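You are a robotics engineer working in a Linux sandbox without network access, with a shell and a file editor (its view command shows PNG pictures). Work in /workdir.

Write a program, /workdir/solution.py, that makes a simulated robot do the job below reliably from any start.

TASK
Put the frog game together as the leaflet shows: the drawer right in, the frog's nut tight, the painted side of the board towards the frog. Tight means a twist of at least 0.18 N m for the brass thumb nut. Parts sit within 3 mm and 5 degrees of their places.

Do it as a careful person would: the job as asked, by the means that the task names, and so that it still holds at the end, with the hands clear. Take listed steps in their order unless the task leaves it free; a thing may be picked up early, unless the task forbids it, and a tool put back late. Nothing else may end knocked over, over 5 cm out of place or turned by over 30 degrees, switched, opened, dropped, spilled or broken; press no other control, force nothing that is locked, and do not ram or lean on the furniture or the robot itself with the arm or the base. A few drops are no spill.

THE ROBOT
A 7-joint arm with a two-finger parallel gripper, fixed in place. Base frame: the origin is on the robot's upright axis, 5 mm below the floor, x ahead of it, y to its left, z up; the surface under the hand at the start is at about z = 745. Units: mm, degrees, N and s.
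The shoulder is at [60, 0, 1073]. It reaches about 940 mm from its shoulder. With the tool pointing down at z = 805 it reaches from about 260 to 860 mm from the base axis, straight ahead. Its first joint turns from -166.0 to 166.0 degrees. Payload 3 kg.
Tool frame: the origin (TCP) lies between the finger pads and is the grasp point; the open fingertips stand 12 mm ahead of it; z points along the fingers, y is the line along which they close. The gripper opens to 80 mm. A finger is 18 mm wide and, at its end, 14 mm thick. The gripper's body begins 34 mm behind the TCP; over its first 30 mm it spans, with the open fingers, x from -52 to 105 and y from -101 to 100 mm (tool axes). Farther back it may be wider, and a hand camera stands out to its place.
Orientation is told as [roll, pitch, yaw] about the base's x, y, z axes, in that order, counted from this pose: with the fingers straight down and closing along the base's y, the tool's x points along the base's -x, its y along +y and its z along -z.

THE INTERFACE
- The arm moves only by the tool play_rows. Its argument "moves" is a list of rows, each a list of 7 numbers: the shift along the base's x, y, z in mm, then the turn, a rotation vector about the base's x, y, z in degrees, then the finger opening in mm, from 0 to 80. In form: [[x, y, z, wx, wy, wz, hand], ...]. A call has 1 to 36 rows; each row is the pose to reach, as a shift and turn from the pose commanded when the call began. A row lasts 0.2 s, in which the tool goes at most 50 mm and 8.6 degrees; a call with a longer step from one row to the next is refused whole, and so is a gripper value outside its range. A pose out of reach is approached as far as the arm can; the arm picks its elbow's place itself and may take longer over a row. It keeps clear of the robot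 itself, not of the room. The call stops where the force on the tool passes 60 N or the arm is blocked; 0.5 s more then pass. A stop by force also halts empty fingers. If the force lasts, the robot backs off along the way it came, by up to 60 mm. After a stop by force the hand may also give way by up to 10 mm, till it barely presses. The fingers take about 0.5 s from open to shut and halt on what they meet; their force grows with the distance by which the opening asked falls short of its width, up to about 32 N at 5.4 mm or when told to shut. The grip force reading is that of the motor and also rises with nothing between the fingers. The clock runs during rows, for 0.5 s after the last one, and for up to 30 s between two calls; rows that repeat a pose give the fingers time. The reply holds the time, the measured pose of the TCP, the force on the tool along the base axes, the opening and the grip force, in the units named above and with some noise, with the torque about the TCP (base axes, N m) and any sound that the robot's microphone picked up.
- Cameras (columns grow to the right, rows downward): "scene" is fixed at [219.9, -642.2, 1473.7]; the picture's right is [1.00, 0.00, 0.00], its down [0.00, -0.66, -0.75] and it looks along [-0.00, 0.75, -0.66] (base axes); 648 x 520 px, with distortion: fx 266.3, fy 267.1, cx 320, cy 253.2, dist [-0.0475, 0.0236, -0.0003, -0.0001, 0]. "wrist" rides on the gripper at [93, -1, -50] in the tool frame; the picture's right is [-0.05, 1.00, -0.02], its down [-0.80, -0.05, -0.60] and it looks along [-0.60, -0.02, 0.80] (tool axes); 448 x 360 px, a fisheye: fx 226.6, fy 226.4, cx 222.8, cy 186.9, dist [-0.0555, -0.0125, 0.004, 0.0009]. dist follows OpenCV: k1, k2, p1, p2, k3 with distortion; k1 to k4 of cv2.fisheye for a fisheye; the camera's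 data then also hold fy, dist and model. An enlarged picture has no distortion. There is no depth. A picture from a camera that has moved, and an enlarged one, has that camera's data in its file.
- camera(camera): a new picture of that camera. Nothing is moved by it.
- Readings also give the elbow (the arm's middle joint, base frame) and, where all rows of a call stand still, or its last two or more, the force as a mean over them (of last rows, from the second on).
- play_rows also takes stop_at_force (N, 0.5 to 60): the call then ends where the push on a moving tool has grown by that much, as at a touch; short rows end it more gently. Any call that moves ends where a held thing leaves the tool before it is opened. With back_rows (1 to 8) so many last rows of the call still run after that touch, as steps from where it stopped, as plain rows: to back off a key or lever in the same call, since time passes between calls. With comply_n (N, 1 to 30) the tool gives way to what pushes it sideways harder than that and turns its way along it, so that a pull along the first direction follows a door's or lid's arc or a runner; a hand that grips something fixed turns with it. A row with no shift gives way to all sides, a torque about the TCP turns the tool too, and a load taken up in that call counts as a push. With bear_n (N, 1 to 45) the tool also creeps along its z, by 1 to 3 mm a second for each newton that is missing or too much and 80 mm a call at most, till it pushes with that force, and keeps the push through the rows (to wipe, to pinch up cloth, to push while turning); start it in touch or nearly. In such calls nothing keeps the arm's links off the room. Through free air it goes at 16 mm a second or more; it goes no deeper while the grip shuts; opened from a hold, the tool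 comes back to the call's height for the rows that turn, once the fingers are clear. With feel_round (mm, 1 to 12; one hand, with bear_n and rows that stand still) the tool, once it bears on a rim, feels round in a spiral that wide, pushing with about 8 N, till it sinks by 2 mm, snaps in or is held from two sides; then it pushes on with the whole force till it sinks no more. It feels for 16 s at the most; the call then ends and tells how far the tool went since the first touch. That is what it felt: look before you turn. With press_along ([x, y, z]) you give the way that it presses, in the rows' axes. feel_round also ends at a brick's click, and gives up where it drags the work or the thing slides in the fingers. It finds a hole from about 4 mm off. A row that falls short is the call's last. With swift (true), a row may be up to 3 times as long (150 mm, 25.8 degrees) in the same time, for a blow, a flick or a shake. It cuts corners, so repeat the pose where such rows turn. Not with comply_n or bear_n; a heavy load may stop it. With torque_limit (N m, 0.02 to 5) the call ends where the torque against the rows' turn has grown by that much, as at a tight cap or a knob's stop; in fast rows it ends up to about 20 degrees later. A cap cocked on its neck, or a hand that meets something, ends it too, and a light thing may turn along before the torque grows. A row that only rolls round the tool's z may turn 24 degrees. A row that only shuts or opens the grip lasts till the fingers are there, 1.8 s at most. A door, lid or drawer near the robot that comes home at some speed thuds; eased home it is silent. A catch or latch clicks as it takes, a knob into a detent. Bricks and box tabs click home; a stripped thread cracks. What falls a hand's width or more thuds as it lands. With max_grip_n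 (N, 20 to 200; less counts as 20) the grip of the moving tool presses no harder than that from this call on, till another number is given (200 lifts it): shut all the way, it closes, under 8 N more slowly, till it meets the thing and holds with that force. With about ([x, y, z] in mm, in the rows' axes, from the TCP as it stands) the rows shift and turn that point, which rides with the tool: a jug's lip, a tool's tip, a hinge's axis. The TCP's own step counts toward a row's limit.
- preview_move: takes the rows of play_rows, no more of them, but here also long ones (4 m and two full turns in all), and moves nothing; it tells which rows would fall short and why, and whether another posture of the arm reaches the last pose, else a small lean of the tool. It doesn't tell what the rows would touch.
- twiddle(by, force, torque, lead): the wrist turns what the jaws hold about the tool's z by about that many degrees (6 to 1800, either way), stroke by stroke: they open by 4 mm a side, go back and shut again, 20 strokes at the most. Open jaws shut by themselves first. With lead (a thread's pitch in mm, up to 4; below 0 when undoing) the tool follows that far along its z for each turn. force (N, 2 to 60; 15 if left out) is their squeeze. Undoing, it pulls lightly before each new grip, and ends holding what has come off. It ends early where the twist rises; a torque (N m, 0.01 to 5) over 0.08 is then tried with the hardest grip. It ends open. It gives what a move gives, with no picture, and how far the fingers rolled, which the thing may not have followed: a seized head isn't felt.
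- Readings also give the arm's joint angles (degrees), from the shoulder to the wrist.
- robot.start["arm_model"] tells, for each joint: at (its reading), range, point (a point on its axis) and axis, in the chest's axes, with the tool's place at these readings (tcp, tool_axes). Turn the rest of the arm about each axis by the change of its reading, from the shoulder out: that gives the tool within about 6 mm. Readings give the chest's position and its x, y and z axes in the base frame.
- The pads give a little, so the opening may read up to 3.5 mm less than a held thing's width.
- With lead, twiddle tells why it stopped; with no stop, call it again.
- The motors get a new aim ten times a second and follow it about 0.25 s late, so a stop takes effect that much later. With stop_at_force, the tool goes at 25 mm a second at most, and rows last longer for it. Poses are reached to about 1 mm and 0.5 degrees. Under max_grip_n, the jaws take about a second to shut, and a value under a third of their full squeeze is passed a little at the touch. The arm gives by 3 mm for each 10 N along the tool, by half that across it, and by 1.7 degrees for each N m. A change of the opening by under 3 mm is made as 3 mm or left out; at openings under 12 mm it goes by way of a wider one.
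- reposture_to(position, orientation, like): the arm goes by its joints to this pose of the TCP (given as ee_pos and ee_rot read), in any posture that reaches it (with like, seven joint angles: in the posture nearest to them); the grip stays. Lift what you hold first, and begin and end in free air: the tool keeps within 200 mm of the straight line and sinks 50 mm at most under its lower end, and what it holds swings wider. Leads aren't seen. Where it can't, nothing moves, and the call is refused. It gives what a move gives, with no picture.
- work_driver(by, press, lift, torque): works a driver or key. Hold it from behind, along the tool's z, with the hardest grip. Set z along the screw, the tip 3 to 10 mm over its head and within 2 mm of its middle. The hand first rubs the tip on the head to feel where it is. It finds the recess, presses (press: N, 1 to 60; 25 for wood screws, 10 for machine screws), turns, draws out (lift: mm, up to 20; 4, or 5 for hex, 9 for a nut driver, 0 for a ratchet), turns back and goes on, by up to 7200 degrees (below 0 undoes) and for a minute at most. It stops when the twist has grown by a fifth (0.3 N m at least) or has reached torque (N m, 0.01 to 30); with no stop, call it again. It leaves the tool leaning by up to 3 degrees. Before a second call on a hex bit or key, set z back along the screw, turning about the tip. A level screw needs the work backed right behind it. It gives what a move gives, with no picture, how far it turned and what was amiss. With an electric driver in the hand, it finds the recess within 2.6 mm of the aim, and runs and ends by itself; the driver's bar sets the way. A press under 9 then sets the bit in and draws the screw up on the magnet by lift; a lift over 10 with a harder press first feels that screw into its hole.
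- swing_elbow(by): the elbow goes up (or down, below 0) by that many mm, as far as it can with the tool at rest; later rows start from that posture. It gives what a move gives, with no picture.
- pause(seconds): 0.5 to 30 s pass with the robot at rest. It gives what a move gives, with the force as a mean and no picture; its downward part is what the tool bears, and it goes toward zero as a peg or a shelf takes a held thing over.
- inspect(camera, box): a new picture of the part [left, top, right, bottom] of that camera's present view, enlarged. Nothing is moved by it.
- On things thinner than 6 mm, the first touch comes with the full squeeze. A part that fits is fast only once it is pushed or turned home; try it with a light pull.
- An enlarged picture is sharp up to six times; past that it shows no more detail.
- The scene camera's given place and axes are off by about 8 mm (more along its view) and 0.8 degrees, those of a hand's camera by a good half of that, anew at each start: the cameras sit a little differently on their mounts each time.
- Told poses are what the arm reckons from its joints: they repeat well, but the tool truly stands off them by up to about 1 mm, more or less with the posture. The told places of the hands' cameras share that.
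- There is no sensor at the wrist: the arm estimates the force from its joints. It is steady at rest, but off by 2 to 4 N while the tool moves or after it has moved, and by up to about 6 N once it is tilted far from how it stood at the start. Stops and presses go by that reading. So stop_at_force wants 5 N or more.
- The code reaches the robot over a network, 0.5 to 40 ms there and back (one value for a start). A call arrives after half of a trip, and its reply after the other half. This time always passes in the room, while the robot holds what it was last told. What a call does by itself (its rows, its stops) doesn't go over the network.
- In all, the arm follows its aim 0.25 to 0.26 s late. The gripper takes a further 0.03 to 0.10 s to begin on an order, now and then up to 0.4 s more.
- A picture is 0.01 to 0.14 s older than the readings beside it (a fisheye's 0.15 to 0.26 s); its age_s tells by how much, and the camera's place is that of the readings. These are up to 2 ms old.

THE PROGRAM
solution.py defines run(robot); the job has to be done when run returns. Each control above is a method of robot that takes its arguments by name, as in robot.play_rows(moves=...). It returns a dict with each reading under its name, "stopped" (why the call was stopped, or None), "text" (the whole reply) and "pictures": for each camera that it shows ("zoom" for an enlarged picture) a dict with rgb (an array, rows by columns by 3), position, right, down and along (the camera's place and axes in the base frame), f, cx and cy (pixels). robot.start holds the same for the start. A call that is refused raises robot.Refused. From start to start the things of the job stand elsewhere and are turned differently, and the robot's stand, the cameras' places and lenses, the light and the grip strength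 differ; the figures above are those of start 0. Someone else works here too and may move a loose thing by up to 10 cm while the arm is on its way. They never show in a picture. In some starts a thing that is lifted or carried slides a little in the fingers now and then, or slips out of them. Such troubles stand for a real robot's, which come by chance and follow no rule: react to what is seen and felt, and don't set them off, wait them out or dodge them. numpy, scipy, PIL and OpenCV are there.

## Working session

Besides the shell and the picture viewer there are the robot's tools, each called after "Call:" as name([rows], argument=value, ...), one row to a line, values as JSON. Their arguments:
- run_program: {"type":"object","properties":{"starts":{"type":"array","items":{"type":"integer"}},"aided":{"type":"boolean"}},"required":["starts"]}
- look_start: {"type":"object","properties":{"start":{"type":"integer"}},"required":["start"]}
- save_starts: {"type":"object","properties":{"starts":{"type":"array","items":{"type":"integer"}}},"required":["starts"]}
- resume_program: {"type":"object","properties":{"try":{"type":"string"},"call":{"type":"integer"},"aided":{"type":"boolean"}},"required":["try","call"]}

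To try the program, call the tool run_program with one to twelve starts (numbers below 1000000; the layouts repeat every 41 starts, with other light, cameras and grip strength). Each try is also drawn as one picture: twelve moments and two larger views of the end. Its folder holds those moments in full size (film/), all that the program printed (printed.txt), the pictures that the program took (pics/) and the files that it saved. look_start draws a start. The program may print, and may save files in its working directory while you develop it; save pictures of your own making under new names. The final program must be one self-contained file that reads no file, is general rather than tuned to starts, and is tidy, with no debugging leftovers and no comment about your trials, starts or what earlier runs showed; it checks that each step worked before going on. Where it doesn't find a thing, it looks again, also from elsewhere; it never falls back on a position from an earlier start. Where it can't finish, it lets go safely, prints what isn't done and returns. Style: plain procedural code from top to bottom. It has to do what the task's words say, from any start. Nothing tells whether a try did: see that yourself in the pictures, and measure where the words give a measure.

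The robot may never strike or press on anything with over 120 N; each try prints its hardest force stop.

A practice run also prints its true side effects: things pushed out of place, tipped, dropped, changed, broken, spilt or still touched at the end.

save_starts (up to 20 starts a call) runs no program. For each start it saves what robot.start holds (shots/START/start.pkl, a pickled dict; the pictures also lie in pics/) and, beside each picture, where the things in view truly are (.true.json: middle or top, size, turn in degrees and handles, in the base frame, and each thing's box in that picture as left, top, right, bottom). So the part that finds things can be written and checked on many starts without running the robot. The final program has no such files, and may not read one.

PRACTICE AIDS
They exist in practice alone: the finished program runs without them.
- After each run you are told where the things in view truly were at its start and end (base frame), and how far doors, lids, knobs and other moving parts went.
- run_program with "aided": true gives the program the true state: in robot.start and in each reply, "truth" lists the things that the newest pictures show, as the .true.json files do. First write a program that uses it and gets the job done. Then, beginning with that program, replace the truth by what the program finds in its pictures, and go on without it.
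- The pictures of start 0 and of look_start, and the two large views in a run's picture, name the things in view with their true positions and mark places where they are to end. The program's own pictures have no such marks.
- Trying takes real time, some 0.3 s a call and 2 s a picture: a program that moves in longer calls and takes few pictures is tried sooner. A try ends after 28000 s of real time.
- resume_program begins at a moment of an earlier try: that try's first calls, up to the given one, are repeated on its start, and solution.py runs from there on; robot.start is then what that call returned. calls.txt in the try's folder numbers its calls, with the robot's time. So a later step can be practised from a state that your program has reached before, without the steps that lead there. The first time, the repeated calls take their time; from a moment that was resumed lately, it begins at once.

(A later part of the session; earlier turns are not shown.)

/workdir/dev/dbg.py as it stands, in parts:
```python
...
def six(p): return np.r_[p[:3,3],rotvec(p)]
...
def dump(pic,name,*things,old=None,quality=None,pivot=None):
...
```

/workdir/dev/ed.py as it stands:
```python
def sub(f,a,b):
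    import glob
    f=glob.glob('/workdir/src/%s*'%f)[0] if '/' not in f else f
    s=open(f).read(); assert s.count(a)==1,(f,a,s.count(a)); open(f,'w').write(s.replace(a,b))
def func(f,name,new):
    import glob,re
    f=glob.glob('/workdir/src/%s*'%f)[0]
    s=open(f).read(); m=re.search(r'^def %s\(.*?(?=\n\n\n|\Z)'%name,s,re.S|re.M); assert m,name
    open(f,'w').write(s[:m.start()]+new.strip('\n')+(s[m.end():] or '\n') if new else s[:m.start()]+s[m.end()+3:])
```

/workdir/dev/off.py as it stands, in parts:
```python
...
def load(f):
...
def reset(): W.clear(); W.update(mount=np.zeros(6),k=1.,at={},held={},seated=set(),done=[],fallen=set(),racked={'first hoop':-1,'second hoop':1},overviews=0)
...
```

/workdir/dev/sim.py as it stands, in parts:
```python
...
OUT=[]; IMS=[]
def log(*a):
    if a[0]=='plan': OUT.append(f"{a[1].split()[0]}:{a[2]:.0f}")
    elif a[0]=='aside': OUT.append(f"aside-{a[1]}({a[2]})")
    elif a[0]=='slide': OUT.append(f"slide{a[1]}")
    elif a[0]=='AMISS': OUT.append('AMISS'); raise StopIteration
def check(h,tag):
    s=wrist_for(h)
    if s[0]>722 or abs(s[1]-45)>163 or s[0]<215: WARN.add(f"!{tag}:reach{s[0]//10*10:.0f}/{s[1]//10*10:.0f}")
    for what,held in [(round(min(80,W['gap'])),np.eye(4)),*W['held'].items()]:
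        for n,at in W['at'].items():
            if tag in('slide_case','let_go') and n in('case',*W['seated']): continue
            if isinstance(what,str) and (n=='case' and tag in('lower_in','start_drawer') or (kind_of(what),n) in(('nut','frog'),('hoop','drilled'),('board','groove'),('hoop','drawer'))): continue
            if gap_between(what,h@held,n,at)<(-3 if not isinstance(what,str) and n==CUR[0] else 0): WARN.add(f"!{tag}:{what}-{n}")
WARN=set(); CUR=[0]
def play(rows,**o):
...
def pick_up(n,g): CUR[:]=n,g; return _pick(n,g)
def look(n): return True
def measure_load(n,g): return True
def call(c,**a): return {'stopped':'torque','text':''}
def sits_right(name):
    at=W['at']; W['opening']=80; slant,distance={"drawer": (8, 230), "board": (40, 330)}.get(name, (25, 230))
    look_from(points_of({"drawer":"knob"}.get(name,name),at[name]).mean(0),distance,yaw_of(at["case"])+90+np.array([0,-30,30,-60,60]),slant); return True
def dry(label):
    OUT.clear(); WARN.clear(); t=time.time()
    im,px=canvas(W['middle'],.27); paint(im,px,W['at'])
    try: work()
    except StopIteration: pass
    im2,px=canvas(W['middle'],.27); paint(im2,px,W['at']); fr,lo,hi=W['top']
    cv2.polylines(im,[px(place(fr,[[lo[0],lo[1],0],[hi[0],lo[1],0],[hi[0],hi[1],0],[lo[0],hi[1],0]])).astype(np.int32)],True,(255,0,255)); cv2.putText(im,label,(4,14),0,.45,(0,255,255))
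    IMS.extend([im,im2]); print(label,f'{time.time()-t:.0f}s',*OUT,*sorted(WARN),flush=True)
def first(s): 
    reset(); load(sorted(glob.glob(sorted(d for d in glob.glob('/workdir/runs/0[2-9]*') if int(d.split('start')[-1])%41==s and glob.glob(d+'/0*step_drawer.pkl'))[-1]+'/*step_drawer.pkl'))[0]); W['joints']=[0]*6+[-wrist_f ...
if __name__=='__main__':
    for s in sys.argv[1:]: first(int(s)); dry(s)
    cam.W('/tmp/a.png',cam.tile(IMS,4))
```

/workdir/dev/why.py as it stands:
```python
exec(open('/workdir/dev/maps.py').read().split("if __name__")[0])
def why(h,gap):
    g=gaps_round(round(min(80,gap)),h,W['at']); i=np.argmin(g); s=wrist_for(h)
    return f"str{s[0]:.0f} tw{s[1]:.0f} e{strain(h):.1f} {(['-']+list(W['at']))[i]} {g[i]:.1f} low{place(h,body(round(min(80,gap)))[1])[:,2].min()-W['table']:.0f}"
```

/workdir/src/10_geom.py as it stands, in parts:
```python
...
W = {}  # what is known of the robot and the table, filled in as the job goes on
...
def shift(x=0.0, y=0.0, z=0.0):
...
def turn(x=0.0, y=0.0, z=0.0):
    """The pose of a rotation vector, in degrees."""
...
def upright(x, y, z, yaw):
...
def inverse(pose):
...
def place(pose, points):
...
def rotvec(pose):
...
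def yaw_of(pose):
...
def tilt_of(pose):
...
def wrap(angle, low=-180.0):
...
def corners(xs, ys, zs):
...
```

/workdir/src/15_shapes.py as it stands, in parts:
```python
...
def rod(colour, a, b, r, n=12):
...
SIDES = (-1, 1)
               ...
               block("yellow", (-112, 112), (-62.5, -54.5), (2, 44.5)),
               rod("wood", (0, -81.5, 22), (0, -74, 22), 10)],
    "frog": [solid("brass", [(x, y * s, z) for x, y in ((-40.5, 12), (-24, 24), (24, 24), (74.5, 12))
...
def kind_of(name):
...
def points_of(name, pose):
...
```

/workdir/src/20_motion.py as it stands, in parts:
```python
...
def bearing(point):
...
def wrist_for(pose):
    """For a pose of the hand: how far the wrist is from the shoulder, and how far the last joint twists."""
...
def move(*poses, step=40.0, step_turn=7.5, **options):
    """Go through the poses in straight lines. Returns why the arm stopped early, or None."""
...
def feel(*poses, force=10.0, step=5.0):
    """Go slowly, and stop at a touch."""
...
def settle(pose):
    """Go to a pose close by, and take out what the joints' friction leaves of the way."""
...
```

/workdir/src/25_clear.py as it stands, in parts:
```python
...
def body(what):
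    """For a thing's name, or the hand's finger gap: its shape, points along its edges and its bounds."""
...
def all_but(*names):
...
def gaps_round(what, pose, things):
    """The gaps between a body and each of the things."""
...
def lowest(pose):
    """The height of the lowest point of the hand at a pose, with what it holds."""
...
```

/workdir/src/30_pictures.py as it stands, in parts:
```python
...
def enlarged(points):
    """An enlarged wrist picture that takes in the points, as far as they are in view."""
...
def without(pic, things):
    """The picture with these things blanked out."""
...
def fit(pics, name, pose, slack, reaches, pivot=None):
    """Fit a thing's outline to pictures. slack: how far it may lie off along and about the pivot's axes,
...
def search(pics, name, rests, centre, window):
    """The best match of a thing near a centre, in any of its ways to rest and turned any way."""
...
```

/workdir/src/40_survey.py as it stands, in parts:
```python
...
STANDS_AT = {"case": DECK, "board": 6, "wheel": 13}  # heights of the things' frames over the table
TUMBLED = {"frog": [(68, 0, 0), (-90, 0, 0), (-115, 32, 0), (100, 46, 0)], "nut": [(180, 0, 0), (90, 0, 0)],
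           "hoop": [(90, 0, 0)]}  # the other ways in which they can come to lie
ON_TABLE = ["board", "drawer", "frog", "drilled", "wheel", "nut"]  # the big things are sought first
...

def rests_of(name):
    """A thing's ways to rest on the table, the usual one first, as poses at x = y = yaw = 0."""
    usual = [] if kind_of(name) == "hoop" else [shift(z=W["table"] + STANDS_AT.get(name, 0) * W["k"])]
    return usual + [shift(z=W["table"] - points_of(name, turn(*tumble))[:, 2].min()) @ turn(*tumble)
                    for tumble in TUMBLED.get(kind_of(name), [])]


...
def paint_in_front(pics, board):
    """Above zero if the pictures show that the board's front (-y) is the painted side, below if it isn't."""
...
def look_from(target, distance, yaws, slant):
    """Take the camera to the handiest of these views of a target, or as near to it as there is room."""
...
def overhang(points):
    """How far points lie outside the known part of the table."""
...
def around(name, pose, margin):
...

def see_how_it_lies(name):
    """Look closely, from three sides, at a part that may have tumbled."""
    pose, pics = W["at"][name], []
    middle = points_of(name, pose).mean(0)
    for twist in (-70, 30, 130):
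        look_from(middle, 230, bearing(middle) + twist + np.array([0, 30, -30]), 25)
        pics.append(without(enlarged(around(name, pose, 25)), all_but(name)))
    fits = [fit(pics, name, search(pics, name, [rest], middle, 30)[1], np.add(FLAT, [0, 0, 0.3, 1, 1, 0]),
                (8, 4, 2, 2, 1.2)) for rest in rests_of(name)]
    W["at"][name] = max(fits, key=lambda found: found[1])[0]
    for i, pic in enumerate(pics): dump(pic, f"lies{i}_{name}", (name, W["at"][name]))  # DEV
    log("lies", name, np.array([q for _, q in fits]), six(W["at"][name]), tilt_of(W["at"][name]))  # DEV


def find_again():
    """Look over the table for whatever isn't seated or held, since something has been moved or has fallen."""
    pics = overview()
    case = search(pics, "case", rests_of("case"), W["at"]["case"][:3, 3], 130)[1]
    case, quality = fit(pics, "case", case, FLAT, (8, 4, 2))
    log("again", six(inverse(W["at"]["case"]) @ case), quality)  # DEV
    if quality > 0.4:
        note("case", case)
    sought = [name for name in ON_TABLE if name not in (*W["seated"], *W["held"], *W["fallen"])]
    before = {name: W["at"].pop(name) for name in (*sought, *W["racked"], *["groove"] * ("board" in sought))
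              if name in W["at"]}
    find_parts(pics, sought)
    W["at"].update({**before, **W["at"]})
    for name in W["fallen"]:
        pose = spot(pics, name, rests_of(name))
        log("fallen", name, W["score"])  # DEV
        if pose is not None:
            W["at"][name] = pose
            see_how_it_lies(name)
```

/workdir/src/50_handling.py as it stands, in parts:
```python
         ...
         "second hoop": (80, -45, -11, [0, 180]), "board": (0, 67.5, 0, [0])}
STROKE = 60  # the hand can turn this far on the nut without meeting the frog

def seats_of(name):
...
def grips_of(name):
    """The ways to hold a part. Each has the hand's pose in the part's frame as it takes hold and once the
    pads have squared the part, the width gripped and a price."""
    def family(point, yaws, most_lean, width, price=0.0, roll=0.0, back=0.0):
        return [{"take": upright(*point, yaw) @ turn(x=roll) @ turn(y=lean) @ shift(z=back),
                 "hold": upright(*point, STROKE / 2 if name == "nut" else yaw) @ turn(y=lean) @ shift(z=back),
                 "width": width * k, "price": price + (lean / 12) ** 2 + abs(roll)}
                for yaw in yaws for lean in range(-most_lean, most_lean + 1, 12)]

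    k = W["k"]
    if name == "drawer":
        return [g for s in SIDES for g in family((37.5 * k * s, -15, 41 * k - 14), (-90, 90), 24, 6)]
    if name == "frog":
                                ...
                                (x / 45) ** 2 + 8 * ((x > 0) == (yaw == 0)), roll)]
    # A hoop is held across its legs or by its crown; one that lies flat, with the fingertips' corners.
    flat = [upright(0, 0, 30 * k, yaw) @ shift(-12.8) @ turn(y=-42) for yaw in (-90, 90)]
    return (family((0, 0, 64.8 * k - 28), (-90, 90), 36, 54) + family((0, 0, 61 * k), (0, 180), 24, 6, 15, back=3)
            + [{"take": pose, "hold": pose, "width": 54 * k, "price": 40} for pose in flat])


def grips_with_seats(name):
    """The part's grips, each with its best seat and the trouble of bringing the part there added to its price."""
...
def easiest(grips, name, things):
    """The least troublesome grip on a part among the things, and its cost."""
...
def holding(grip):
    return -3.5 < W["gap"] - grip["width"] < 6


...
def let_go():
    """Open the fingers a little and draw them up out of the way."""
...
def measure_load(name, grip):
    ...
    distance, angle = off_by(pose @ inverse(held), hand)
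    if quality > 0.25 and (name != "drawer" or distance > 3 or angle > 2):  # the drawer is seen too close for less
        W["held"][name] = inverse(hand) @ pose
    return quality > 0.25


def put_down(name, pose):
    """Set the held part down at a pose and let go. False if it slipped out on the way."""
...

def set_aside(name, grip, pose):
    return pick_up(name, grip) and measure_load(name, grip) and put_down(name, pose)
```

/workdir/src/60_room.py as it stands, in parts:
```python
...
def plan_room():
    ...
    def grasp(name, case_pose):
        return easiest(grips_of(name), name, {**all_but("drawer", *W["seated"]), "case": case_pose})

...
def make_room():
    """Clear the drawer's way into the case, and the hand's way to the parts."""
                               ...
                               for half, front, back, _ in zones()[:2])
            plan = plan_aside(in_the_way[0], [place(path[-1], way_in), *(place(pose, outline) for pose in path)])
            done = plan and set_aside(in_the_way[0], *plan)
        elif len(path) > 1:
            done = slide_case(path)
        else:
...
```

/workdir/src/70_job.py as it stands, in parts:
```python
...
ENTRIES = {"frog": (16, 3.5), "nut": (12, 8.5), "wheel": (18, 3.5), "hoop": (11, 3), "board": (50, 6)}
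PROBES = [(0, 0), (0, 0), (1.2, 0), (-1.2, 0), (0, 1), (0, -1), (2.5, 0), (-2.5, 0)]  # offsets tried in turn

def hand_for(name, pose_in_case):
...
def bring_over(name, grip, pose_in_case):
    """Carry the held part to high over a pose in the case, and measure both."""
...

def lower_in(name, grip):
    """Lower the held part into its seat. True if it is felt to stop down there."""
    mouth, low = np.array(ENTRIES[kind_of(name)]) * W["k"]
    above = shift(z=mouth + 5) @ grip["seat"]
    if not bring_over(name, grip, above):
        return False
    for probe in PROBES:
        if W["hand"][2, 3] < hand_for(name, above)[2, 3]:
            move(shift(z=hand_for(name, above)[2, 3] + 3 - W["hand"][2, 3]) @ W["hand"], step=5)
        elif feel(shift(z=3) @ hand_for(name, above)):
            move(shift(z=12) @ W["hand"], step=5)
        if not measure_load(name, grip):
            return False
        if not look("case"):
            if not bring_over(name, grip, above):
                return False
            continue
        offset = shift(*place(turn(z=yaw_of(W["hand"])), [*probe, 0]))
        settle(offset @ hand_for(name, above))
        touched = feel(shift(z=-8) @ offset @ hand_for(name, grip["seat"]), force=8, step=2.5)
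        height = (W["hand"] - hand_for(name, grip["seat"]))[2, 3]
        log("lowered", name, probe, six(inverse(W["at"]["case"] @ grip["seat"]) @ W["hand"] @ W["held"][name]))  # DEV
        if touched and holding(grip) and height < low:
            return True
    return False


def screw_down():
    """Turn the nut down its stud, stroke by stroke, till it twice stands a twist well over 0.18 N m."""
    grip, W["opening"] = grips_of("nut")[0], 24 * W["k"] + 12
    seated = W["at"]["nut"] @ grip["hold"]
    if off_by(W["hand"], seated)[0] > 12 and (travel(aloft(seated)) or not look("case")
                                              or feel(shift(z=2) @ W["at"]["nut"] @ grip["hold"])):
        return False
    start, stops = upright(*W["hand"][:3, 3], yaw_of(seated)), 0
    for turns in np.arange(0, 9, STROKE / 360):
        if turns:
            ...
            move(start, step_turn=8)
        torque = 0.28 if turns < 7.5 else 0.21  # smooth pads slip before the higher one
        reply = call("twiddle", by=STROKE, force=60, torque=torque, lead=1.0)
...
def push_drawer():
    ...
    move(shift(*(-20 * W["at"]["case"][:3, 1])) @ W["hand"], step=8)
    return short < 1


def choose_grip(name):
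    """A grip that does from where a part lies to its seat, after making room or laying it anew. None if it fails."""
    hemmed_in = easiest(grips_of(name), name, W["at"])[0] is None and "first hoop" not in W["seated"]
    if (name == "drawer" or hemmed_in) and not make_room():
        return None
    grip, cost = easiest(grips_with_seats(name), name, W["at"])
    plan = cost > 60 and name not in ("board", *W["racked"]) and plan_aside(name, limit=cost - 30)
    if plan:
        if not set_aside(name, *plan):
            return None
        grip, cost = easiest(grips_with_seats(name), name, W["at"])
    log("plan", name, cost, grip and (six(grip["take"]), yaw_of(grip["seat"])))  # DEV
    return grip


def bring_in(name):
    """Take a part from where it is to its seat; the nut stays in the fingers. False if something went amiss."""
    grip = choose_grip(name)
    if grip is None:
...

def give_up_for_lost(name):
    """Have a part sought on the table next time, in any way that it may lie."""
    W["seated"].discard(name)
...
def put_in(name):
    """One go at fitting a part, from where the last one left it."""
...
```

View /tmp/a.png

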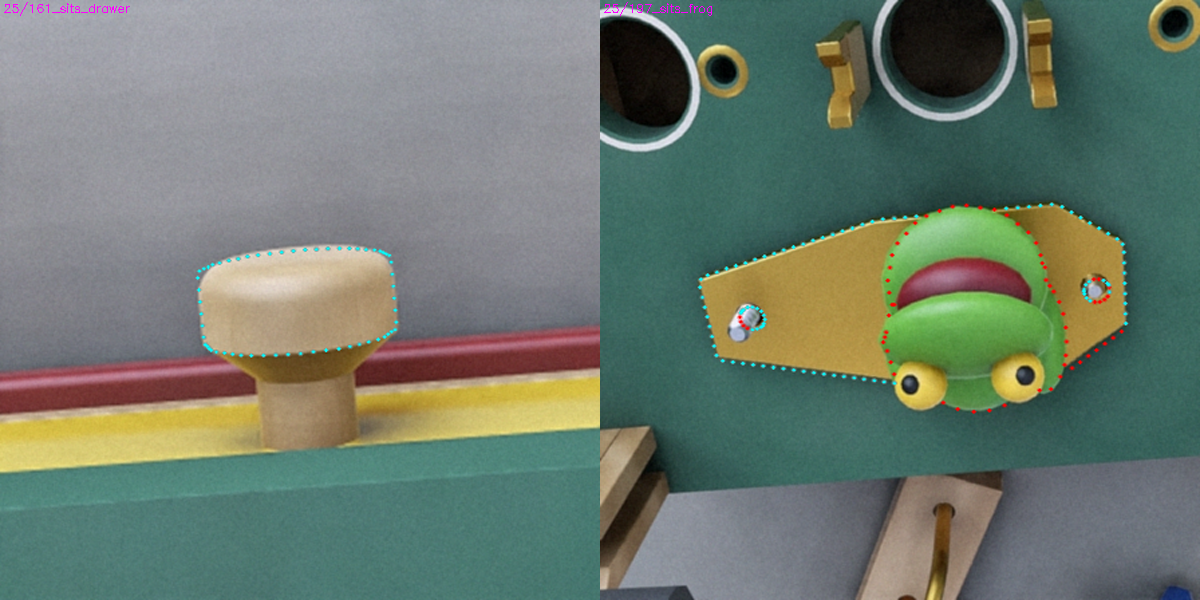

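```bash
cd /workdir && python3 - <<'P'
exec(open('/workdir/dev/ed.py').read())
sub('15','rod("wood", (0, -81.5, 22), (0, -74, 22), 10)','rod("wood", (0, -80.3, 22), (0, -72.8, 22), 10)')
sub('40','''           "hoop": [(90, 0, 0)]}  # the other ways in which they can come to lie''','''           "hoop": [(90, 0, 0), (70, 0, 0), (110, 0, 0), (0, 0, 0)]}  # the other ways in which they come to lie''')
func('40','see_how_it_lies','''
def see_how_it_lies(name, guess):
    """Look closely, from three sides, at where a part may have tumbled. True if it is made out there."""
    pics, middle = [], points_of(name, guess).mean(0)
    for twist in (-70, 30, 130):
        look_from(middle, 230, bearing(middle) + twist + np.array([0, 30, -30]), 25)
        pics.append(enlarged(around(name, guess, 25)))
    bare = [without(pic, all_but(name)) for pic in pics]
    fits = [fit(pics, name, start, (10, 10, 1, 3, 3, 10), (8, 4, 2, 2, 1.2))
            for start in (guess, *(search(bare, name, [rest], middle, 30)[1] for rest in rests_of(name)))]
    pose, quality = max(fits, key=lambda found: found[1])
    for i, pic in enumerate(pics): dump(pic, f"lies{i}_{name}", (name, pose))  # DEV
    log("lies", name, np.array([q for _, q in fits]), six(pose), tilt_of(pose))  # DEV
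    if quality > 0.35:
        W["at"][name] = pose
    return quality > 0.35
''')
sub('40','''        if pose is not None:
            W["at"][name] = pose
            see_how_it_lies(name)
''','''        if pose is None or not see_how_it_lies(name, pose):
            see_how_it_lies(name, W["at"][name])
''')
sub('50','''    # A hoop is held across its legs or by its crown; one that lies flat, with the fingertips' corners.
    flat = [upright(0, 0, 30 * k, yaw) @ shift(-12.8) @ turn(y=-42) for yaw in (-90, 90)]
    return (family((0, 0, 64.8 * k - 28), (-90, 90), 36, 54) + family((0, 0, 61 * k), (0, 180), 24, 6, 15, back=3)
            + [{"take": pose, "hold": pose, "width": 54 * k, "price": 40} for pose in flat])
''','''    if tilt_of(W["at"][name]) > 45:
        return rough_grips(name)
    # A hoop that stands is held across its legs or by its crown.
    return family((0, 0, 64.8 * k - 28), (-90, 90), 36, 54) + family((0, 0, 61 * k), (0, 180), 24, 6, 15, back=3)


def rough_grips(name):
    """Grips across a tumbled part as it lies, with the hand leaning more or less and the fingertips just clear."""
    point, width = {"frog": ((0, -13, 39), 39), "nut": ((0, 0, 9), 24), "hoop": ((0, 0, 28), 54)}[kind_of(name)]
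    pose, grips, width = W["at"][name], [], width * W["k"]
    point, slope = place(pose, np.array(point) * W["k"]), np.degrees(np.arcsin(pose[2, 0]))
    for side, lean, askew in product(SIDES, range(-24, 55, 6), np.arange(0, min(abs(slope), 16) + 1, 8)):
        hand = upright(*point, yaw_of(pose) - 90 * side) @ turn(x=side * (slope - np.sign(slope) * askew)) @ turn(y=lean)
        tips = place(hand, corners((-9.3, 9.3), (-width / 2 - 23, width / 2 + 23), [-12.2]))
        rise = max(0, W["table"] + 1 - tips[:, 2].min())
        take = inverse(pose) @ shift(z=rise) @ hand
        grips.append({"take": take, "hold": take, "width": width, "price": (lean / 12) ** 2 + askew + rise})
    return grips
''')
sub('50','''    if quality > 0.25 and (name != "drawer" or distance > 3 or angle > 2):  # the drawer is seen too close for less
''','''    known_better = name in ("drawer", "nut") and distance < 3.5 and angle < 2 + 4 * (name == "nut")
    if quality > 0.25 and not known_better:
''')
func('50','plan_aside','''
def plan_aside(name, grips, rest, keep_out=(), limit=np.inf):
    """One of the grips and a free place on the table at which a part is to rest, so that it can be
    fitted from there at a cost under the limit. Empty if there is none."""
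    things, later, options = all_but(name), grips_with_seats(name), []
    grips = [dict(grip, take=grip["hold"], price=easiest([grip], name, W["at"])[1], first=grip) for grip in grips
             if lowest(rest @ grip["hold"]) > W["table"] - 5]
    frame, low, high = W["top"]
    spots = place(frame, corners(np.arange(low[0], high[0], 30), np.arange(low[1], high[1], 30), [0]))
    taken = KDTree(np.vstack([*(place(pose, body(other)[1][::3] * W["k"]) for other, pose in things.items()),
                              *keep_out])[:, :2])
    size = np.linalg.norm(points_of(name, rest)[:, :2], axis=1).max()
    room = np.minimum(taken.query(spots[:, :2])[0], np.minimum(30 - overhang(spots), size + 70))
    order = np.argsort(np.linalg.norm(spots - W["at"][name][:3, 3], axis=1) - 8 * room)
    for (x, y, _), yaw in product(spots[order[:120]], range(0, 360, 30)):
        pose, settled = (upright(x, y, 0, yaw) @ pose for pose in (rest, rests_of(name)[0]))
        skin = place(pose, body(name)[1][::7] * W["k"])
        if overhang(skin).max() < -15 and taken.query(skin[:, :2])[0].min() > 12 < gaps_round(name, pose, things).min():
            grip, there = easiest(grips, name, {**things, name: pose})
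            onward = easiest(later, name, {**things, name: settled})[1] if grip else np.inf
            if onward < limit:
                options.append((there + onward + len(options) / 5, grip["first"], pose))
        if len(options) > 15:
            break
    log("aside", name, round(tilt_of(rest)), len(options), *[(round(o[0]), six(o[2])) for o in sorted(options, key=lambda o: o[0])[:1]])  # DEV
    return min(options, key=lambda option: option[0], default=[0])[1:]
''')
func('50','set_aside','''
def set_aside(name, grip, pose):
    if not (pick_up(name, grip) and (name in W["fallen"] or measure_load(name, grip)) and put_down(name, pose)):
        return False
    return name not in W["fallen"] or see_how_it_lies(name, W["at"][name])


def turn_up(name):
    """Put a tumbled frog or nut down as near upright as the hand can turn it."""
    side = np.sign(W["at"][name][2, 1]) or 1
    for tilt in (0, 12, 24, 36, 90, 102):
        if tilt < tilt_of(W["at"][name]) - 15:
            plan = plan_aside(name, rough_grips(name), resting(name, turn(x=side * tilt)))
            if plan:
                return set_aside(name, *plan)
    return False
''')
func('40','rests_of','''
def resting(name, tumble):
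    return shift(z=W["table"] - points_of(name, tumble)[:, 2].min()) @ tumble


def rests_of(name):
    """A thing's ways to rest on the table, the usual one first, as poses at x = y = yaw = 0."""
    usual = [] if kind_of(name) == "hoop" else [shift(z=W["table"] + STANDS_AT.get(name, 0) * W["k"])]
    return usual + [resting(name, turn(*tumble)) for tumble in TUMBLED.get(kind_of(name), [])]
''')
sub('60','''            plan = plan_aside(in_the_way[0], [place(path[-1], way_in), *(place(pose, outline) for pose in path)])
            done = plan and set_aside(in_the_way[0], *plan)
''','''            name, keep_out = in_the_way[0], [place(path[-1], way_in), *(place(pose, outline) for pose in path)]
            plan = plan_aside(name, grips_of(name), rests_of(name)[0], keep_out)
            done = plan and set_aside(name, *plan)
''')
func('70','choose_grip','''
def choose_grip(name):
    """A grip that does from where a part lies to its seat, after making room or laying it anew. None if it fails."""
    for part in ["frog", "nut"] * 3:
        if part in W["fallen"] and tilt_of(W["at"][part]) > 15 and not turn_up(part):
            return None
    hemmed_in = easiest(grips_of(name), name, W["at"])[0] is None and "first hoop" not in W["seated"]
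    if (name == "drawer" or hemmed_in) and not make_room():
        return None
    grip, cost = easiest(grips_with_seats(name), name, W["at"])
    if cost > 60 and name not in ("board", *W["racked"]):
        plan = plan_aside(name, grips_of(name), rests_of(name)[0], limit=cost - 30)
        if plan and not set_aside(name, *plan):
            return None
        grip, cost = easiest(grips_with_seats(name), name, W["at"])
    log("plan", name, cost, grip and (six(grip["take"]), yaw_of(grip["seat"])))  # DEV
    return grip
''')
sub('70','''PROBES = [(0, 0), (0, 0), (1.2, 0), (-1.2, 0), (0, 1), (0, -1), (2.5, 0), (-2.5, 0)]  # offsets tried in turn''',
'''PROBES = [(0, 0, 0), (0, 0, 0), (1.2, 0, 0), (-1.2, 0, 0), (0, 0, 1), (0, 0, -1)]  # x, y and yaw tried in turn''')
func('70','lower_in','''
def lower_in(name, grip):
    """Lower the held part into its seat. True if it is felt to stop down there."""
    def height():
        return (W["hand"] - hand_for(name, grip["seat"]))[2, 3]

    mouth, low = np.array(ENTRIES[kind_of(name)]) * W["k"]
    above = shift(z=mouth + 5) @ grip["seat"]
    if not bring_over(name, grip, above):
        return False
    for x, y, yaw in PROBES:
        if height() < mouth + 5:
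            move(shift(z=mouth + 8 - height()) @ W["hand"], step=5)
        elif feel(shift(z=3) @ hand_for(name, above)):
            move(shift(z=12) @ W["hand"], step=5)
        if not measure_load(name, grip):
            return False
        if not look("case"):
            if not bring_over(name, grip, above):
                return False
            continue
        start = shift(*place(turn(z=yaw_of(W["hand"])), [x, y, 0])) @ hand_for(name, above @ turn(z=yaw))
        settle(start)
        touched = feel(shift(z=-mouth - 13) @ start, force=8, step=2.5)
        if touched and holding(grip) and low < height() < mouth + 3 and name not in ("wheel", "board"):
            log("stuck", name, height())  # DEV
            play([np.zeros(6)] * 2, bear_n=12, feel_round=3, press_along=[0, 0, -1])
            touched = feel(shift(z=-10) @ W["hand"], force=8, step=2.5)
        log("lowered", name, (x, yaw), six(inverse(W["at"]["case"] @ grip["seat"]) @ W["hand"] @ W["held"][name]))  # DEV
        if touched and holding(grip) and height() < low:
            return True
    return False
''')
sub('70','''torque = 0.28 if turns < 7.5 else 0.21''','''torque = 0.28 if turns < 7 else 0.21''')
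sub('70','np.arange(0, 9, STROKE / 360)','np.arange(0, 8, STROKE / 360)')
sub('70',"return short < 1","return short < 2")
func('70','give_up_for_lost','''
def give_up_for_lost(name, last_seen):
    """Have a part sought on the table next time, in any way that it may lie."""
    W["at"][name] = last_seen
    W["seated"].discard(name)
    W["held"].pop(name, None)
    W["racked"].pop(name, None)
    if kind_of(name) in TUMBLED:
        W["fallen"].add(name)
''')
func('70','sits_right','''
def sits_right(name):
    """Look whether a part is in its seat, from up to three sides."""
    at, W["opening"] = W["at"], 80
    shown = {"drawer": "knob", "nut": "bore"}.get(name, name)
    slant, distance = {"drawer": (8, 230), "board": (40, 330)}.get(name, (25, 230))
    spins = {"wheel": range(0, 180, 15), "hoop": (0, -5, 5)}.get(kind_of(name), [0])
    for yaw in (90, 45, 135):
        look_from(points_of(shown, at[name]).mean(0), distance,
                  yaw_of(at["case"]) + yaw + np.array([0, -30, 30, -60, 60]), slant)
        if not look("case"):
            find_again()
            continue
        pic = enlarged(around(shown, at[name], 15))
        pose, quality = max((fit([pic], shown, at[name] @ turn(x=spin), (3, 3, 0.03, 0.02, 0.02, 0.5), (3, 1.5, 1))
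                             for spin in spins), key=lambda found: found[1])
        off = np.linalg.norm(points_of(shown, pose).mean(0) - points_of(shown, at[name]).mean(0))
        dump(pic, "sits_" + name, (shown, pose))  # DEV
        log("sits", name, quality, off, tilt_of(pose), name == "board" and paint_in_front([pic], pose))  # DEV
        if quality < 0.3:
            continue
        if name == "board" and paint_in_front([pic], pose) < 0:
            at[name] = pose @ turn(z=180)
            return False
        if kind_of(name) == "hoop" and tilt_of(pose) > 3:
            at[name] = pose
            return False
        if off < (2.5 if name == "drawer" else 3.5):
            return True
    give_up_for_lost(name, at[name])
    return False
''')
sub('70','''            give_up_for_lost(name)
    let_go()''','''            give_up_for_lost(name, W["taken from"])
    let_go()''')
sub('/workdir/dev/sim.py','''OUT.append(f"aside-{a[1]}({a[2]})")''','''OUT.append(f"aside-{a[1]}({a[2]}:{a[3]})")''')
P
cat > dev/simdrop.py <<'P'
# dry run of righting plans for tumbled parts
import sys; A=sys.argv[1:]
exec(open('/workdir/dev/sim.py').read().split("if __name__=='__main__'")[0])
def see_how_it_lies(n,g):
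    up=g[2,:3]; r=max(rests_of(n)[:1 if 'hoop' in n else None]+[resting(n,turn(x=-90))],key=lambda r:r[2,:3]@up+.1*(r[2,2]>.9)); W['at'][n]=upright(*g[:2,3],0,yaw_of(g)-yaw_of(r))@r; return True
rng=np.random.default_rng(int(A[0]))
for n in ('frog','nut','first hoop'):
  for t in TUMBLED[kind_of(n)]:
    for rep in range(2):
        s=rng.choice([0,1,15,19,23,27,17,22,24]); f=sorted(glob.glob(f'/workdir/runs/02[0-2]_start{s}/*step_frog.pkl'))[0]; reset(); load(f); W['joints']=[0]*6+[-wrist_for(W['hand'])[1]]; W['seated']=set(W['seated'])
        for i in range(99):
            p=upright(*(W['at'][n][:2,3]+rng.normal(size=2)*50),0,rng.uniform(0,360))@resting(n,turn(*t))
            if gaps_round(n,p,all_but(n)).min()>3: break
        W['at'][n]=p; W['fallen']={n}; W['racked'].pop(n,0); OUT.clear(); WARN.clear(); t0=time.time()
        ok=put_in(n); print(s,n,t,ok,f'{time.time()-t0:.0f}s',*OUT,*sorted(WARN),flush=True)
P
python3 dev/simdrop.py 0
```

```text
22 frog (68, 0, 0) True 1s aside-frog(0:16) frog:1
27 frog (68, 0, 0) True 1s aside-frog(0:16) frog:1
24 frog (-90, 0, 0) True 2s aside-frog(0:16) frog:1
17 frog (-90, 0, 0) True 1s aside-frog(0:16) frog:1
17 frog (-115, 32, 0) True 4s aside-frog(0:0) aside-frog(12:0) aside-frog(24:16) frog:1
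17 frog (-115, 32, 0) True 9s aside-frog(0:0) aside-frog(12:0) aside-frog(24:0) aside-frog(36:0) aside-frog(90:16) aside-frog(0:0) aside-frog(12:16) frog:1
0 frog (100, 46, 0) True 3s aside-frog(0:0) aside-frog(12:16) frog:1 !pick_up:58-frog
1 frog (100, 46, 0) True 2s aside-frog(0:0) aside-frog(12:16) frog:1 !pick_up:57-frog
19 nut (180, 0, 0) False 5s aside-nut(0:0) aside-nut(12:0) aside-nut(24:0) aside-nut(36:0) aside-nut(90:0) aside-nut(102:0)
17 nut (180, 0, 0) False 5s aside-nut(0:0) aside-nut(12:0) aside-nut(24:0) aside-nut(36:0) aside-nut(90:0) aside-nut(102:0)
19 nut (90, 0, 0) True 5s aside-nut(0:0) aside-nut(12:0) aside-nut(24:0) aside-nut(36:16) nut:3
15 nut (90, 0, 0) False 3s aside-nut(0:0) aside-nut(12:0) aside-nut(24:0) aside-nut(36:0)
17 first hoop (90, 0, 0) False 3s aside-first hoop(90:0) first:inf
27 first hoop (90, 0, 0) True 0s first:31
22 first hoop (70, 0, 0) False 3s aside-first hoop(90:0) first:inf
22 first hoop (70, 0, 0) True 0s first:14
24 first hoop (110, 0, 0) False 1s aside-first hoop(90:0) first:inf
17 first hoop (110, 0, 0) False 3s aside-first hoop(90:0) first:inf
0 first hoop (0, 0, 0) True 0s first:9
19 first hoop (0, 0, 0) True 0s first:3
```

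```bash
cd /workdir && python3 - <<'P'
exec(open('/workdir/dev/ed.py').read())
sub('50','"hoop": ((0, 0, 28), 54)','"hoop": ((0, 0, 34), 54)')
sub('50','''    for side, lean, askew in product(SIDES, range(-24, 55, 6), np.arange(0, min(abs(slope), 16) + 1, 8)):
        hand = upright(*point, yaw_of(pose) - 90 * side) @ turn(x=side * (slope - np.sign(slope) * askew)) @ turn(y=lean)
''','''    for side, lean, askew, back in product(SIDES, range(-24, 55, 6), np.arange(0, min(abs(slope), 16) + 1, 8), (0, 7)):
        roll = side * (slope - np.sign(slope) * askew)
        hand = upright(*point, yaw_of(pose) - 90 * side) @ turn(x=roll) @ turn(y=lean) @ shift(z=back)
''')
sub('50','+ askew + rise})','+ askew + rise + back})')
sub('50','''    for tilt in (0, 12, 24, 36, 90, 102):
        if tilt < tilt_of(W["at"][name]) - 15:
            plan = plan_aside(name, rough_grips(name), resting(name, turn(x=side * tilt)))''','''    for tilt, gap in product((0, 12, 24, 36, 90, 102), (0, 3.5)):
        if tilt < tilt_of(W["at"][name]) - 15:
            plan = plan_aside(name, rough_grips(name), shift(z=gap) @ resting(name, turn(x=side * tilt)))''')
P
cat > /tmp/t.py <<'P'
exec(open('/workdir/dev/sim.py').read().split("if __name__=='__main__'")[0])
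f=sorted(glob.glob(f'/workdir/runs/022_start17/*step_frog.pkl'))[0]; reset(); load(f); n='first hoop'
W['at'][n]=upright(620,200,0,30)@resting(n,turn(x=90))
for g in rough_grips(n)[:28:2]:
    print(round(tilt_of(W['at'][n]@g['take'])),why(W['at'][n]@g['take'],70),*['| '+why(W['at']['case']@s@g['hold'],63) for s in seats_of(n)])
P
python3 /tmp/t.py;  python3 dev/simdrop.py 0 | tail -12
```

```text
24 str555 tw127 e0.0 board -5.3 low1 | str751 tw-17 e2.2 leaflet -22.1 low63 | str424 tw31 e0.0 case 9.1 low63
18 str546 tw122 e0.0 board -5.3 low1 | str768 tw-18 e2.8 leaflet -39.7 low57 | str417 tw27 e0.0 case 9.2 low57
12 str539 tw117 e0.0 board -9.7 low1 | str784 tw-19 e3.3 leaflet -55.5 low51 | str411 tw24 e0.0 case 10.5 low51
6 str532 tw111 e0.0 board -16.5 low1 | str798 tw-21 e3.8 leaflet -63.6 low41 | str409 tw23 e0.0 case 10.4 low41
0 str527 tw104 e0.0 board -20.4 low1 | str810 tw-23 e4.2 leaflet -59.5 low31 | str410 tw21 e0.0 case 7.9 low31
6 str523 tw96 e0.0 board -21.9 low1 | str822 tw-26 e4.6 leaflet -61.5 low2 | str412 tw20 e0.0 case 6.0 low2
12 str521 tw89 e0.0 board -21.8 low1 | str832 tw-30 e4.9 leaflet -63.3 low-26 | str418 tw19 e0.0 case 3.9 low-26
18 str520 tw81 e0.0 board -19.9 low1 | str839 tw-35 e5.1 leaflet -58.7 low-53 | str428 tw19 e0.0 case 1.6 low-53
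24 str521 tw74 e0.0 board -14.3 low1 | str844 tw-41 e5.3 leaflet -45.2 low-78 | str440 tw18 e0.0 case -3.0 low-78
30 str523 tw68 e0.0 board -9.6 low1 | str846 tw-48 e5.4 leaflet -50.7 low-101 | str455 tw18 e0.0 case -9.6 low-101
36 str526 tw62 e0.0 board -7.3 low1 | str844 tw-59 e5.3 leaflet -52.0 low-122 | str472 tw17 e0.0 case -16.4 low-122
42 str529 tw58 e0.0 board -3.2 low1 | str832 tw-81 e4.9 case -47.1 low-141 | str491 tw17 e0.0 case -22.2 low-141
48 str534 tw54 e0.0 second hoop -3.5 low1 | str813 tw-111 e4.3 case -35.4 low-157 | str512 tw17 e0.0 case -26.0 low-157
54 str539 tw50 e0.0 case -14.7 low0 | str795 tw225 e3.7 drawer -27.3 low-170 | str534 tw17 e0.0 case -25.9 low-170
19 nut (180, 0, 0) True 16s aside-nut(0:0) aside-nut(0:0) aside-nut(12:0) aside-nut(12:0) aside-nut(24:0) aside-nut(24:0) aside-nut(36:0) aside-nut(36:0) aside-nut(90:0) aside-nut(90:0) aside-nut(102:0) aside-nut(102:16) aside-nut(0:0) aside-nut(0:0) aside-nut(12:0) aside-nut(12:16) nut:3
17 nut (180, 0, 0) False 10s aside-nut(0:0) aside-nut(0:0) aside-nut(12:0) aside-nut(12:0) aside-nut(24:0) aside-nut(24:0) aside-nut(36:0) aside-nut(36:0) aside-nut(90:0) aside-nut(90:0) aside-nut(102:0) aside-nut(102:0)
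19 nut (90, 0, 0) True 5s aside-nut(0:0) aside-nut(0:0) aside-nut(12:0) aside-nut(12:16) nut:3
15 nut (90, 0, 0) False 6s aside-nut(0:0) aside-nut(0:0) aside-nut(12:0) aside-nut(12:0) aside-nut(24:0) aside-nut(24:0) aside-nut(36:0) aside-nut(36:0)
17 first hoop (90, 0, 0) False 4s aside-first hoop(90:0) first:inf
27 first hoop (90, 0, 0) True 0s first:32
22 first hoop (70, 0, 0) True 1s first:16
22 first hoop (70, 0, 0) True 1s first:15
24 first hoop (110, 0, 0) False 1s aside-first hoop(90:0) first:inf
17 first hoop (110, 0, 0) False 3s aside-first hoop(90:0) first:inf
0 first hoop (0, 0, 0) True 0s first:9
19 first hoop (0, 0, 0) True 0s first:3
```

```bash
cd /workdir && python3 - <<'P'
exec(open('/workdir/dev/ed.py').read())
sub('50','''STROKE = 60 ''','''TUMBLED_GRIPS = {"frog": ((0, -13, 39), 39), "nut": ((0, 0, 9), 24), "hoop": ((0, 0, 34), 54)}  # where, how wide
STROKE = 60 ''')
func('50','rough_grips','''
def grip_from(name, hand, width, price):
    """The grip on a part as it lies from a pose of the hand, raised till the fingertips clear the table."""
    tips = place(hand, corners((-9.3, 9.3), (-width / 2 - 23, width / 2 + 23), [-12.2]))
    rise = max(0, W["table"] + 1 - tips[:, 2].min())
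    take = inverse(W["at"][name]) @ shift(z=rise) @ hand
    return {"take": take, "hold": take, "width": width, "price": price + rise}


def leaning_grips(name):
    """Grips across a tumbled part by which it can be turned up."""
    (point, width), pose, grips = TUMBLED_GRIPS[kind_of(name)], W["at"][name], []
    point, slope = place(pose, np.array(point) * W["k"]), np.degrees(np.arcsin(pose[2, 0]))
    for side, lean, askew, back in product(SIDES, range(-24, 55, 6), np.arange(0, min(abs(slope), 16) + 1, 8), (0, 7)):
        roll = side * (slope - np.sign(slope) * askew)
        hand = upright(*point, yaw_of(pose) - 90 * side) @ turn(x=roll) @ turn(y=lean) @ shift(z=back)
        grips.append(grip_from(name, hand, width * W["k"], (lean / 12) ** 2 + askew + back))
    return grips


def loose_grips(name):
    """Grips from straight above, turned any way, that only serve to get a tumbled part into the open."""
    (point, width), pose, k, grips = TUMBLED_GRIPS[kind_of(name)], W["at"][name], W["k"], []
    for angle, side in product(range(0, 181, 15), SIDES):
        middle, across = place(pose, np.array(point) * k), yaw_of(pose) + angle
        if kind_of(name) == "hoop":  # by its wire
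            radial = pose @ shift(z=38 * k) @ turn(y=-angle)
            middle, across, width = place(radial, 24 * k * X), yaw_of(radial), 6
        hand = upright(*middle, across + 90 * side)
        grips.append(dict(grip_from(name, hand, width * k, 10 + abs(wrap(4 * angle)) / 20), loose=True))
    return grips
''')
sub('50',"return rough_grips(name)","return leaning_grips(name)")
sub('50','''return -3.5 < W["gap"] - grip["width"] < 6''','''return W["gap"] > 2 and ("loose" in grip or -3.5 < W["gap"] - grip["width"] < 6)''')
func('50','plan_aside','''
def plan_aside(name, grips, rest, later=(), keep_out=(), limit=np.inf):
    """One of the grips, and a free place on the table for a part to rest at, where one of the later grips
    costs less than the limit. Empty if there is none."""
    grips = [dict(grip, take=grip["hold"], price=easiest([grip], name, W["at"])[1], first=grip) for grip in grips
             if place(rest @ grip["hold"], body(round(grip["width"]))[1])[:, 2].min() > W["table"]]
    (frame, low, high), things, options = W["top"], all_but(name), []
    spots = place(frame, corners(np.arange(low[0], high[0], 30), np.arange(low[1], high[1], 30), [0]))
    taken = KDTree(np.vstack([*(place(pose, body(other)[1][::3] * W["k"]) for other, pose in things.items()),
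                              *keep_out])[:, :2])
    size = np.linalg.norm(points_of(name, rest)[:, :2], axis=1).max()
    room = np.minimum(taken.query(spots[:, :2])[0], np.minimum(30 - overhang(spots), max(size + 70, 120)))
    order = np.argsort(np.linalg.norm(spots - W["at"][name][:3, 3], axis=1) - 8 * room)
    for (x, y, _), yaw in product(spots[order[:120]], range(0, 360, 30)):
        if len(options) > 15 or all(grip["price"] == np.inf for grip in grips):
            break
        pose = upright(x, y, 0, yaw) @ rest
        skin = place(pose, body(name)[1][::7] * W["k"])
        if overhang(skin).max() < -15 and taken.query(skin[:, :2])[0].min() > 12 < gaps_round(name, pose, things).min():
            grip, there = easiest(grips, name, {**things, name: pose})
            onward = easiest(later, name, {**things, name: pose})[1] if grip and later else 0
            if grip and onward < limit:
                options.append((there + onward + len(options) / 5, grip["first"], pose))
    if options or later: log("aside", name, round(tilt_of(rest)), len(options), *[(round(o[0]), six(o[2])) for o in sorted(options, key=lambda o: o[0])[:1]])  # DEV
    return min(options, key=lambda option: option[0], default=[0])[1:]
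''')
func('50','turn_up','''
def upset(name):
    return name in ("frog", "nut") and tilt_of(W["at"][name]) > 15


def plan_laying(name, keep_out=(), limit=np.inf):
    """How to lay a part down elsewhere. An upset one is turned up as far as the hand can, else taken into the open."""
    pose = W["at"][name]
    as_it_lies = resting(name, turn(*rotvec(pose)))
    if upset(name):
        grips = leaning_grips(name)
        for tilt, gap in product((0, 12, 24, 36, 90, 102), (0, 3.5)):
            rest = shift(z=gap) @ resting(name, turn(x=np.copysign(tilt, pose[2, 1])))
            plan = tilt < tilt_of(pose) - 15 and plan_aside(name, grips, rest, keep_out=keep_out)
            if plan:
                return plan
        later = [dict(grip, price=tilt_of(grip["take"])) for grip in grips]
        return plan_aside(name, grips + loose_grips(name), as_it_lies, later, keep_out)
    if kind_of(name) == "hoop":
        return plan_aside(name, grips_of(name) + loose_grips(name), as_it_lies, grips_with_seats(name), limit=limit)
    return plan_aside(name, grips_of(name), rests_of(name)[0], grips_with_seats(name), keep_out, limit)
''')
sub('60','''            name, keep_out = in_the_way[0], [place(path[-1], way_in), *(place(pose, outline) for pose in path)]
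            plan = plan_aside(name, grips_of(name), rests_of(name)[0], keep_out)
            done = plan and set_aside(name, *plan)
''','''            plan = plan_laying(in_the_way[0], [place(path[-1], way_in), *(place(pose, outline) for pose in path)])
            done = plan and set_aside(in_the_way[0], *plan)
''')
func('70','choose_grip','''
def choose_grip(name):
    """A grip that does from where a part lies to its seat, after making room or laying it anew. None if it fails."""
    if name == "drawer" and not make_room():
        return None
    for _ in range(5):
        grip, cost = (None, np.inf) if upset(name) else easiest(grips_with_seats(name), name, W["at"])
        plan = cost > 60 and name not in ("board", *W["racked"]) and plan_laying(name, limit=cost - 30)
        if not plan:
            log("plan", name, cost, grip and (six(grip["take"]), yaw_of(grip["seat"])))  # DEV
            if grip or "first hoop" in W["seated"] or not make_room():  # that hoop bars the holes to slide the case by
                return grip
        elif not set_aside(name, *plan):
            break
    return None
''')
sub('60','''        return easiest(grips_of(name), name, {**all_but''','''        grips = grips_of(name) + (loose_grips(name) if name in W["fallen"] else [])
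        return easiest(grips, name, {**all_but''')
P
python3 dev/simdrop.py 0 | sed 's/aside-//g' & python3 dev/simdrop.py 1 | sed 's/aside-//g' > /tmp/o1; wait; cat /tmp/o1
```

```text
22 frog (68, 0, 0) True 1s frog(0:16) frog:1
27 frog (68, 0, 0) True 1s frog(0:16) frog:1
24 frog (-90, 0, 0) True 1s frog(0:16) frog:1
17 frog (-90, 0, 0) True 1s frog(0:16) frog:1
17 frog (-115, 32, 0) True 3s frog(24:16) frog:1
17 frog (-115, 32, 0) True 2s frog(90:16) frog(12:16) frog:1
0 frog (100, 46, 0) True 1s frog(12:16) frog:1 !pick_up:58-frog
1 frog (100, 46, 0) True 1s frog(12:16) frog:1 !pick_up:57-frog
19 nut (180, 0, 0) True 1s nut(102:16) nut(12:16) nut:3
17 nut (180, 0, 0) False 6s nut(180:16) nut(180:16) nut(180:16) nut(180:16) nut(180:16)
19 nut (90, 0, 0) True 1s nut(12:16) nut:3
15 nut (90, 0, 0) True 2s nut(90:16) nut(12:16) nut:3
17 first hoop (90, 0, 0) True 2s first hoop(90:16) first:25
27 first hoop (90, 0, 0) True 0s first:32
22 first hoop (70, 0, 0) True 1s first:16
22 first hoop (70, 0, 0) True 1s first:15
24 first hoop (110, 0, 0) True 1s first hoop(110:16) first:25
17 first hoop (110, 0, 0) True 1s first hoop(110:16) first:25
0 first hoop (0, 0, 0) True 0s first:9
19 first hoop (0, 0, 0) True 0s first:3
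23 frog (68, 0, 0) True 1s frog(0:16) frog:1
23 frog (68, 0, 0) True 1s frog(0:16) frog:1
15 frog (-90, 0, 0) True 1s frog(0:16) frog:1
19 frog (-90, 0, 0) True 1s frog(0:16) frog:1
1 frog (-115, 32, 0) True 1s frog(12:16) frog:1
15 frog (-115, 32, 0) True 1s frog(24:16) frog:1
0 frog (100, 46, 0) True 1s frog(12:16) frog:1 !pick_up:58-frog
15 frog (100, 46, 0) True 3s frog(90:16) frog(0:16) frog:1 !pick_up:54-frog
19 nut (180, 0, 0) True 2s nut(180:16) nut(102:16) nut(24:16) nut:3
27 nut (180, 0, 0) False 5s nut(180:16) nut(180:16) nut(180:16) nut(180:16) nut(180:16)
1 nut (90, 0, 0) True 1s nut(24:16) nut:4 !let_go:reach390/-130 !let_go:reach390/210 !let_go:reach390/220
27 nut (90, 0, 0) True 2s nut(90:16) nut(12:16) nut:3
23 first hoop (90, 0, 0) True 1s first:26
22 first hoop (90, 0, 0) True 1s first:25
0 first hoop (70, 0, 0) True 2s first hoop(70:16) first:25 !pick_up:first hoop-frog
23 first hoop (70, 0, 0) True 2s first hoop(70:16) first:25
24 first hoop (110, 0, 0) True 1s first hoop(110:16) first:25
17 first hoop (110, 0, 0) True 1s first hoop(110:16) first:25
15 first hoop (0, 0, 0) True 0s first:5
22 first hoop (0, 0, 0) True 0s first:4
```

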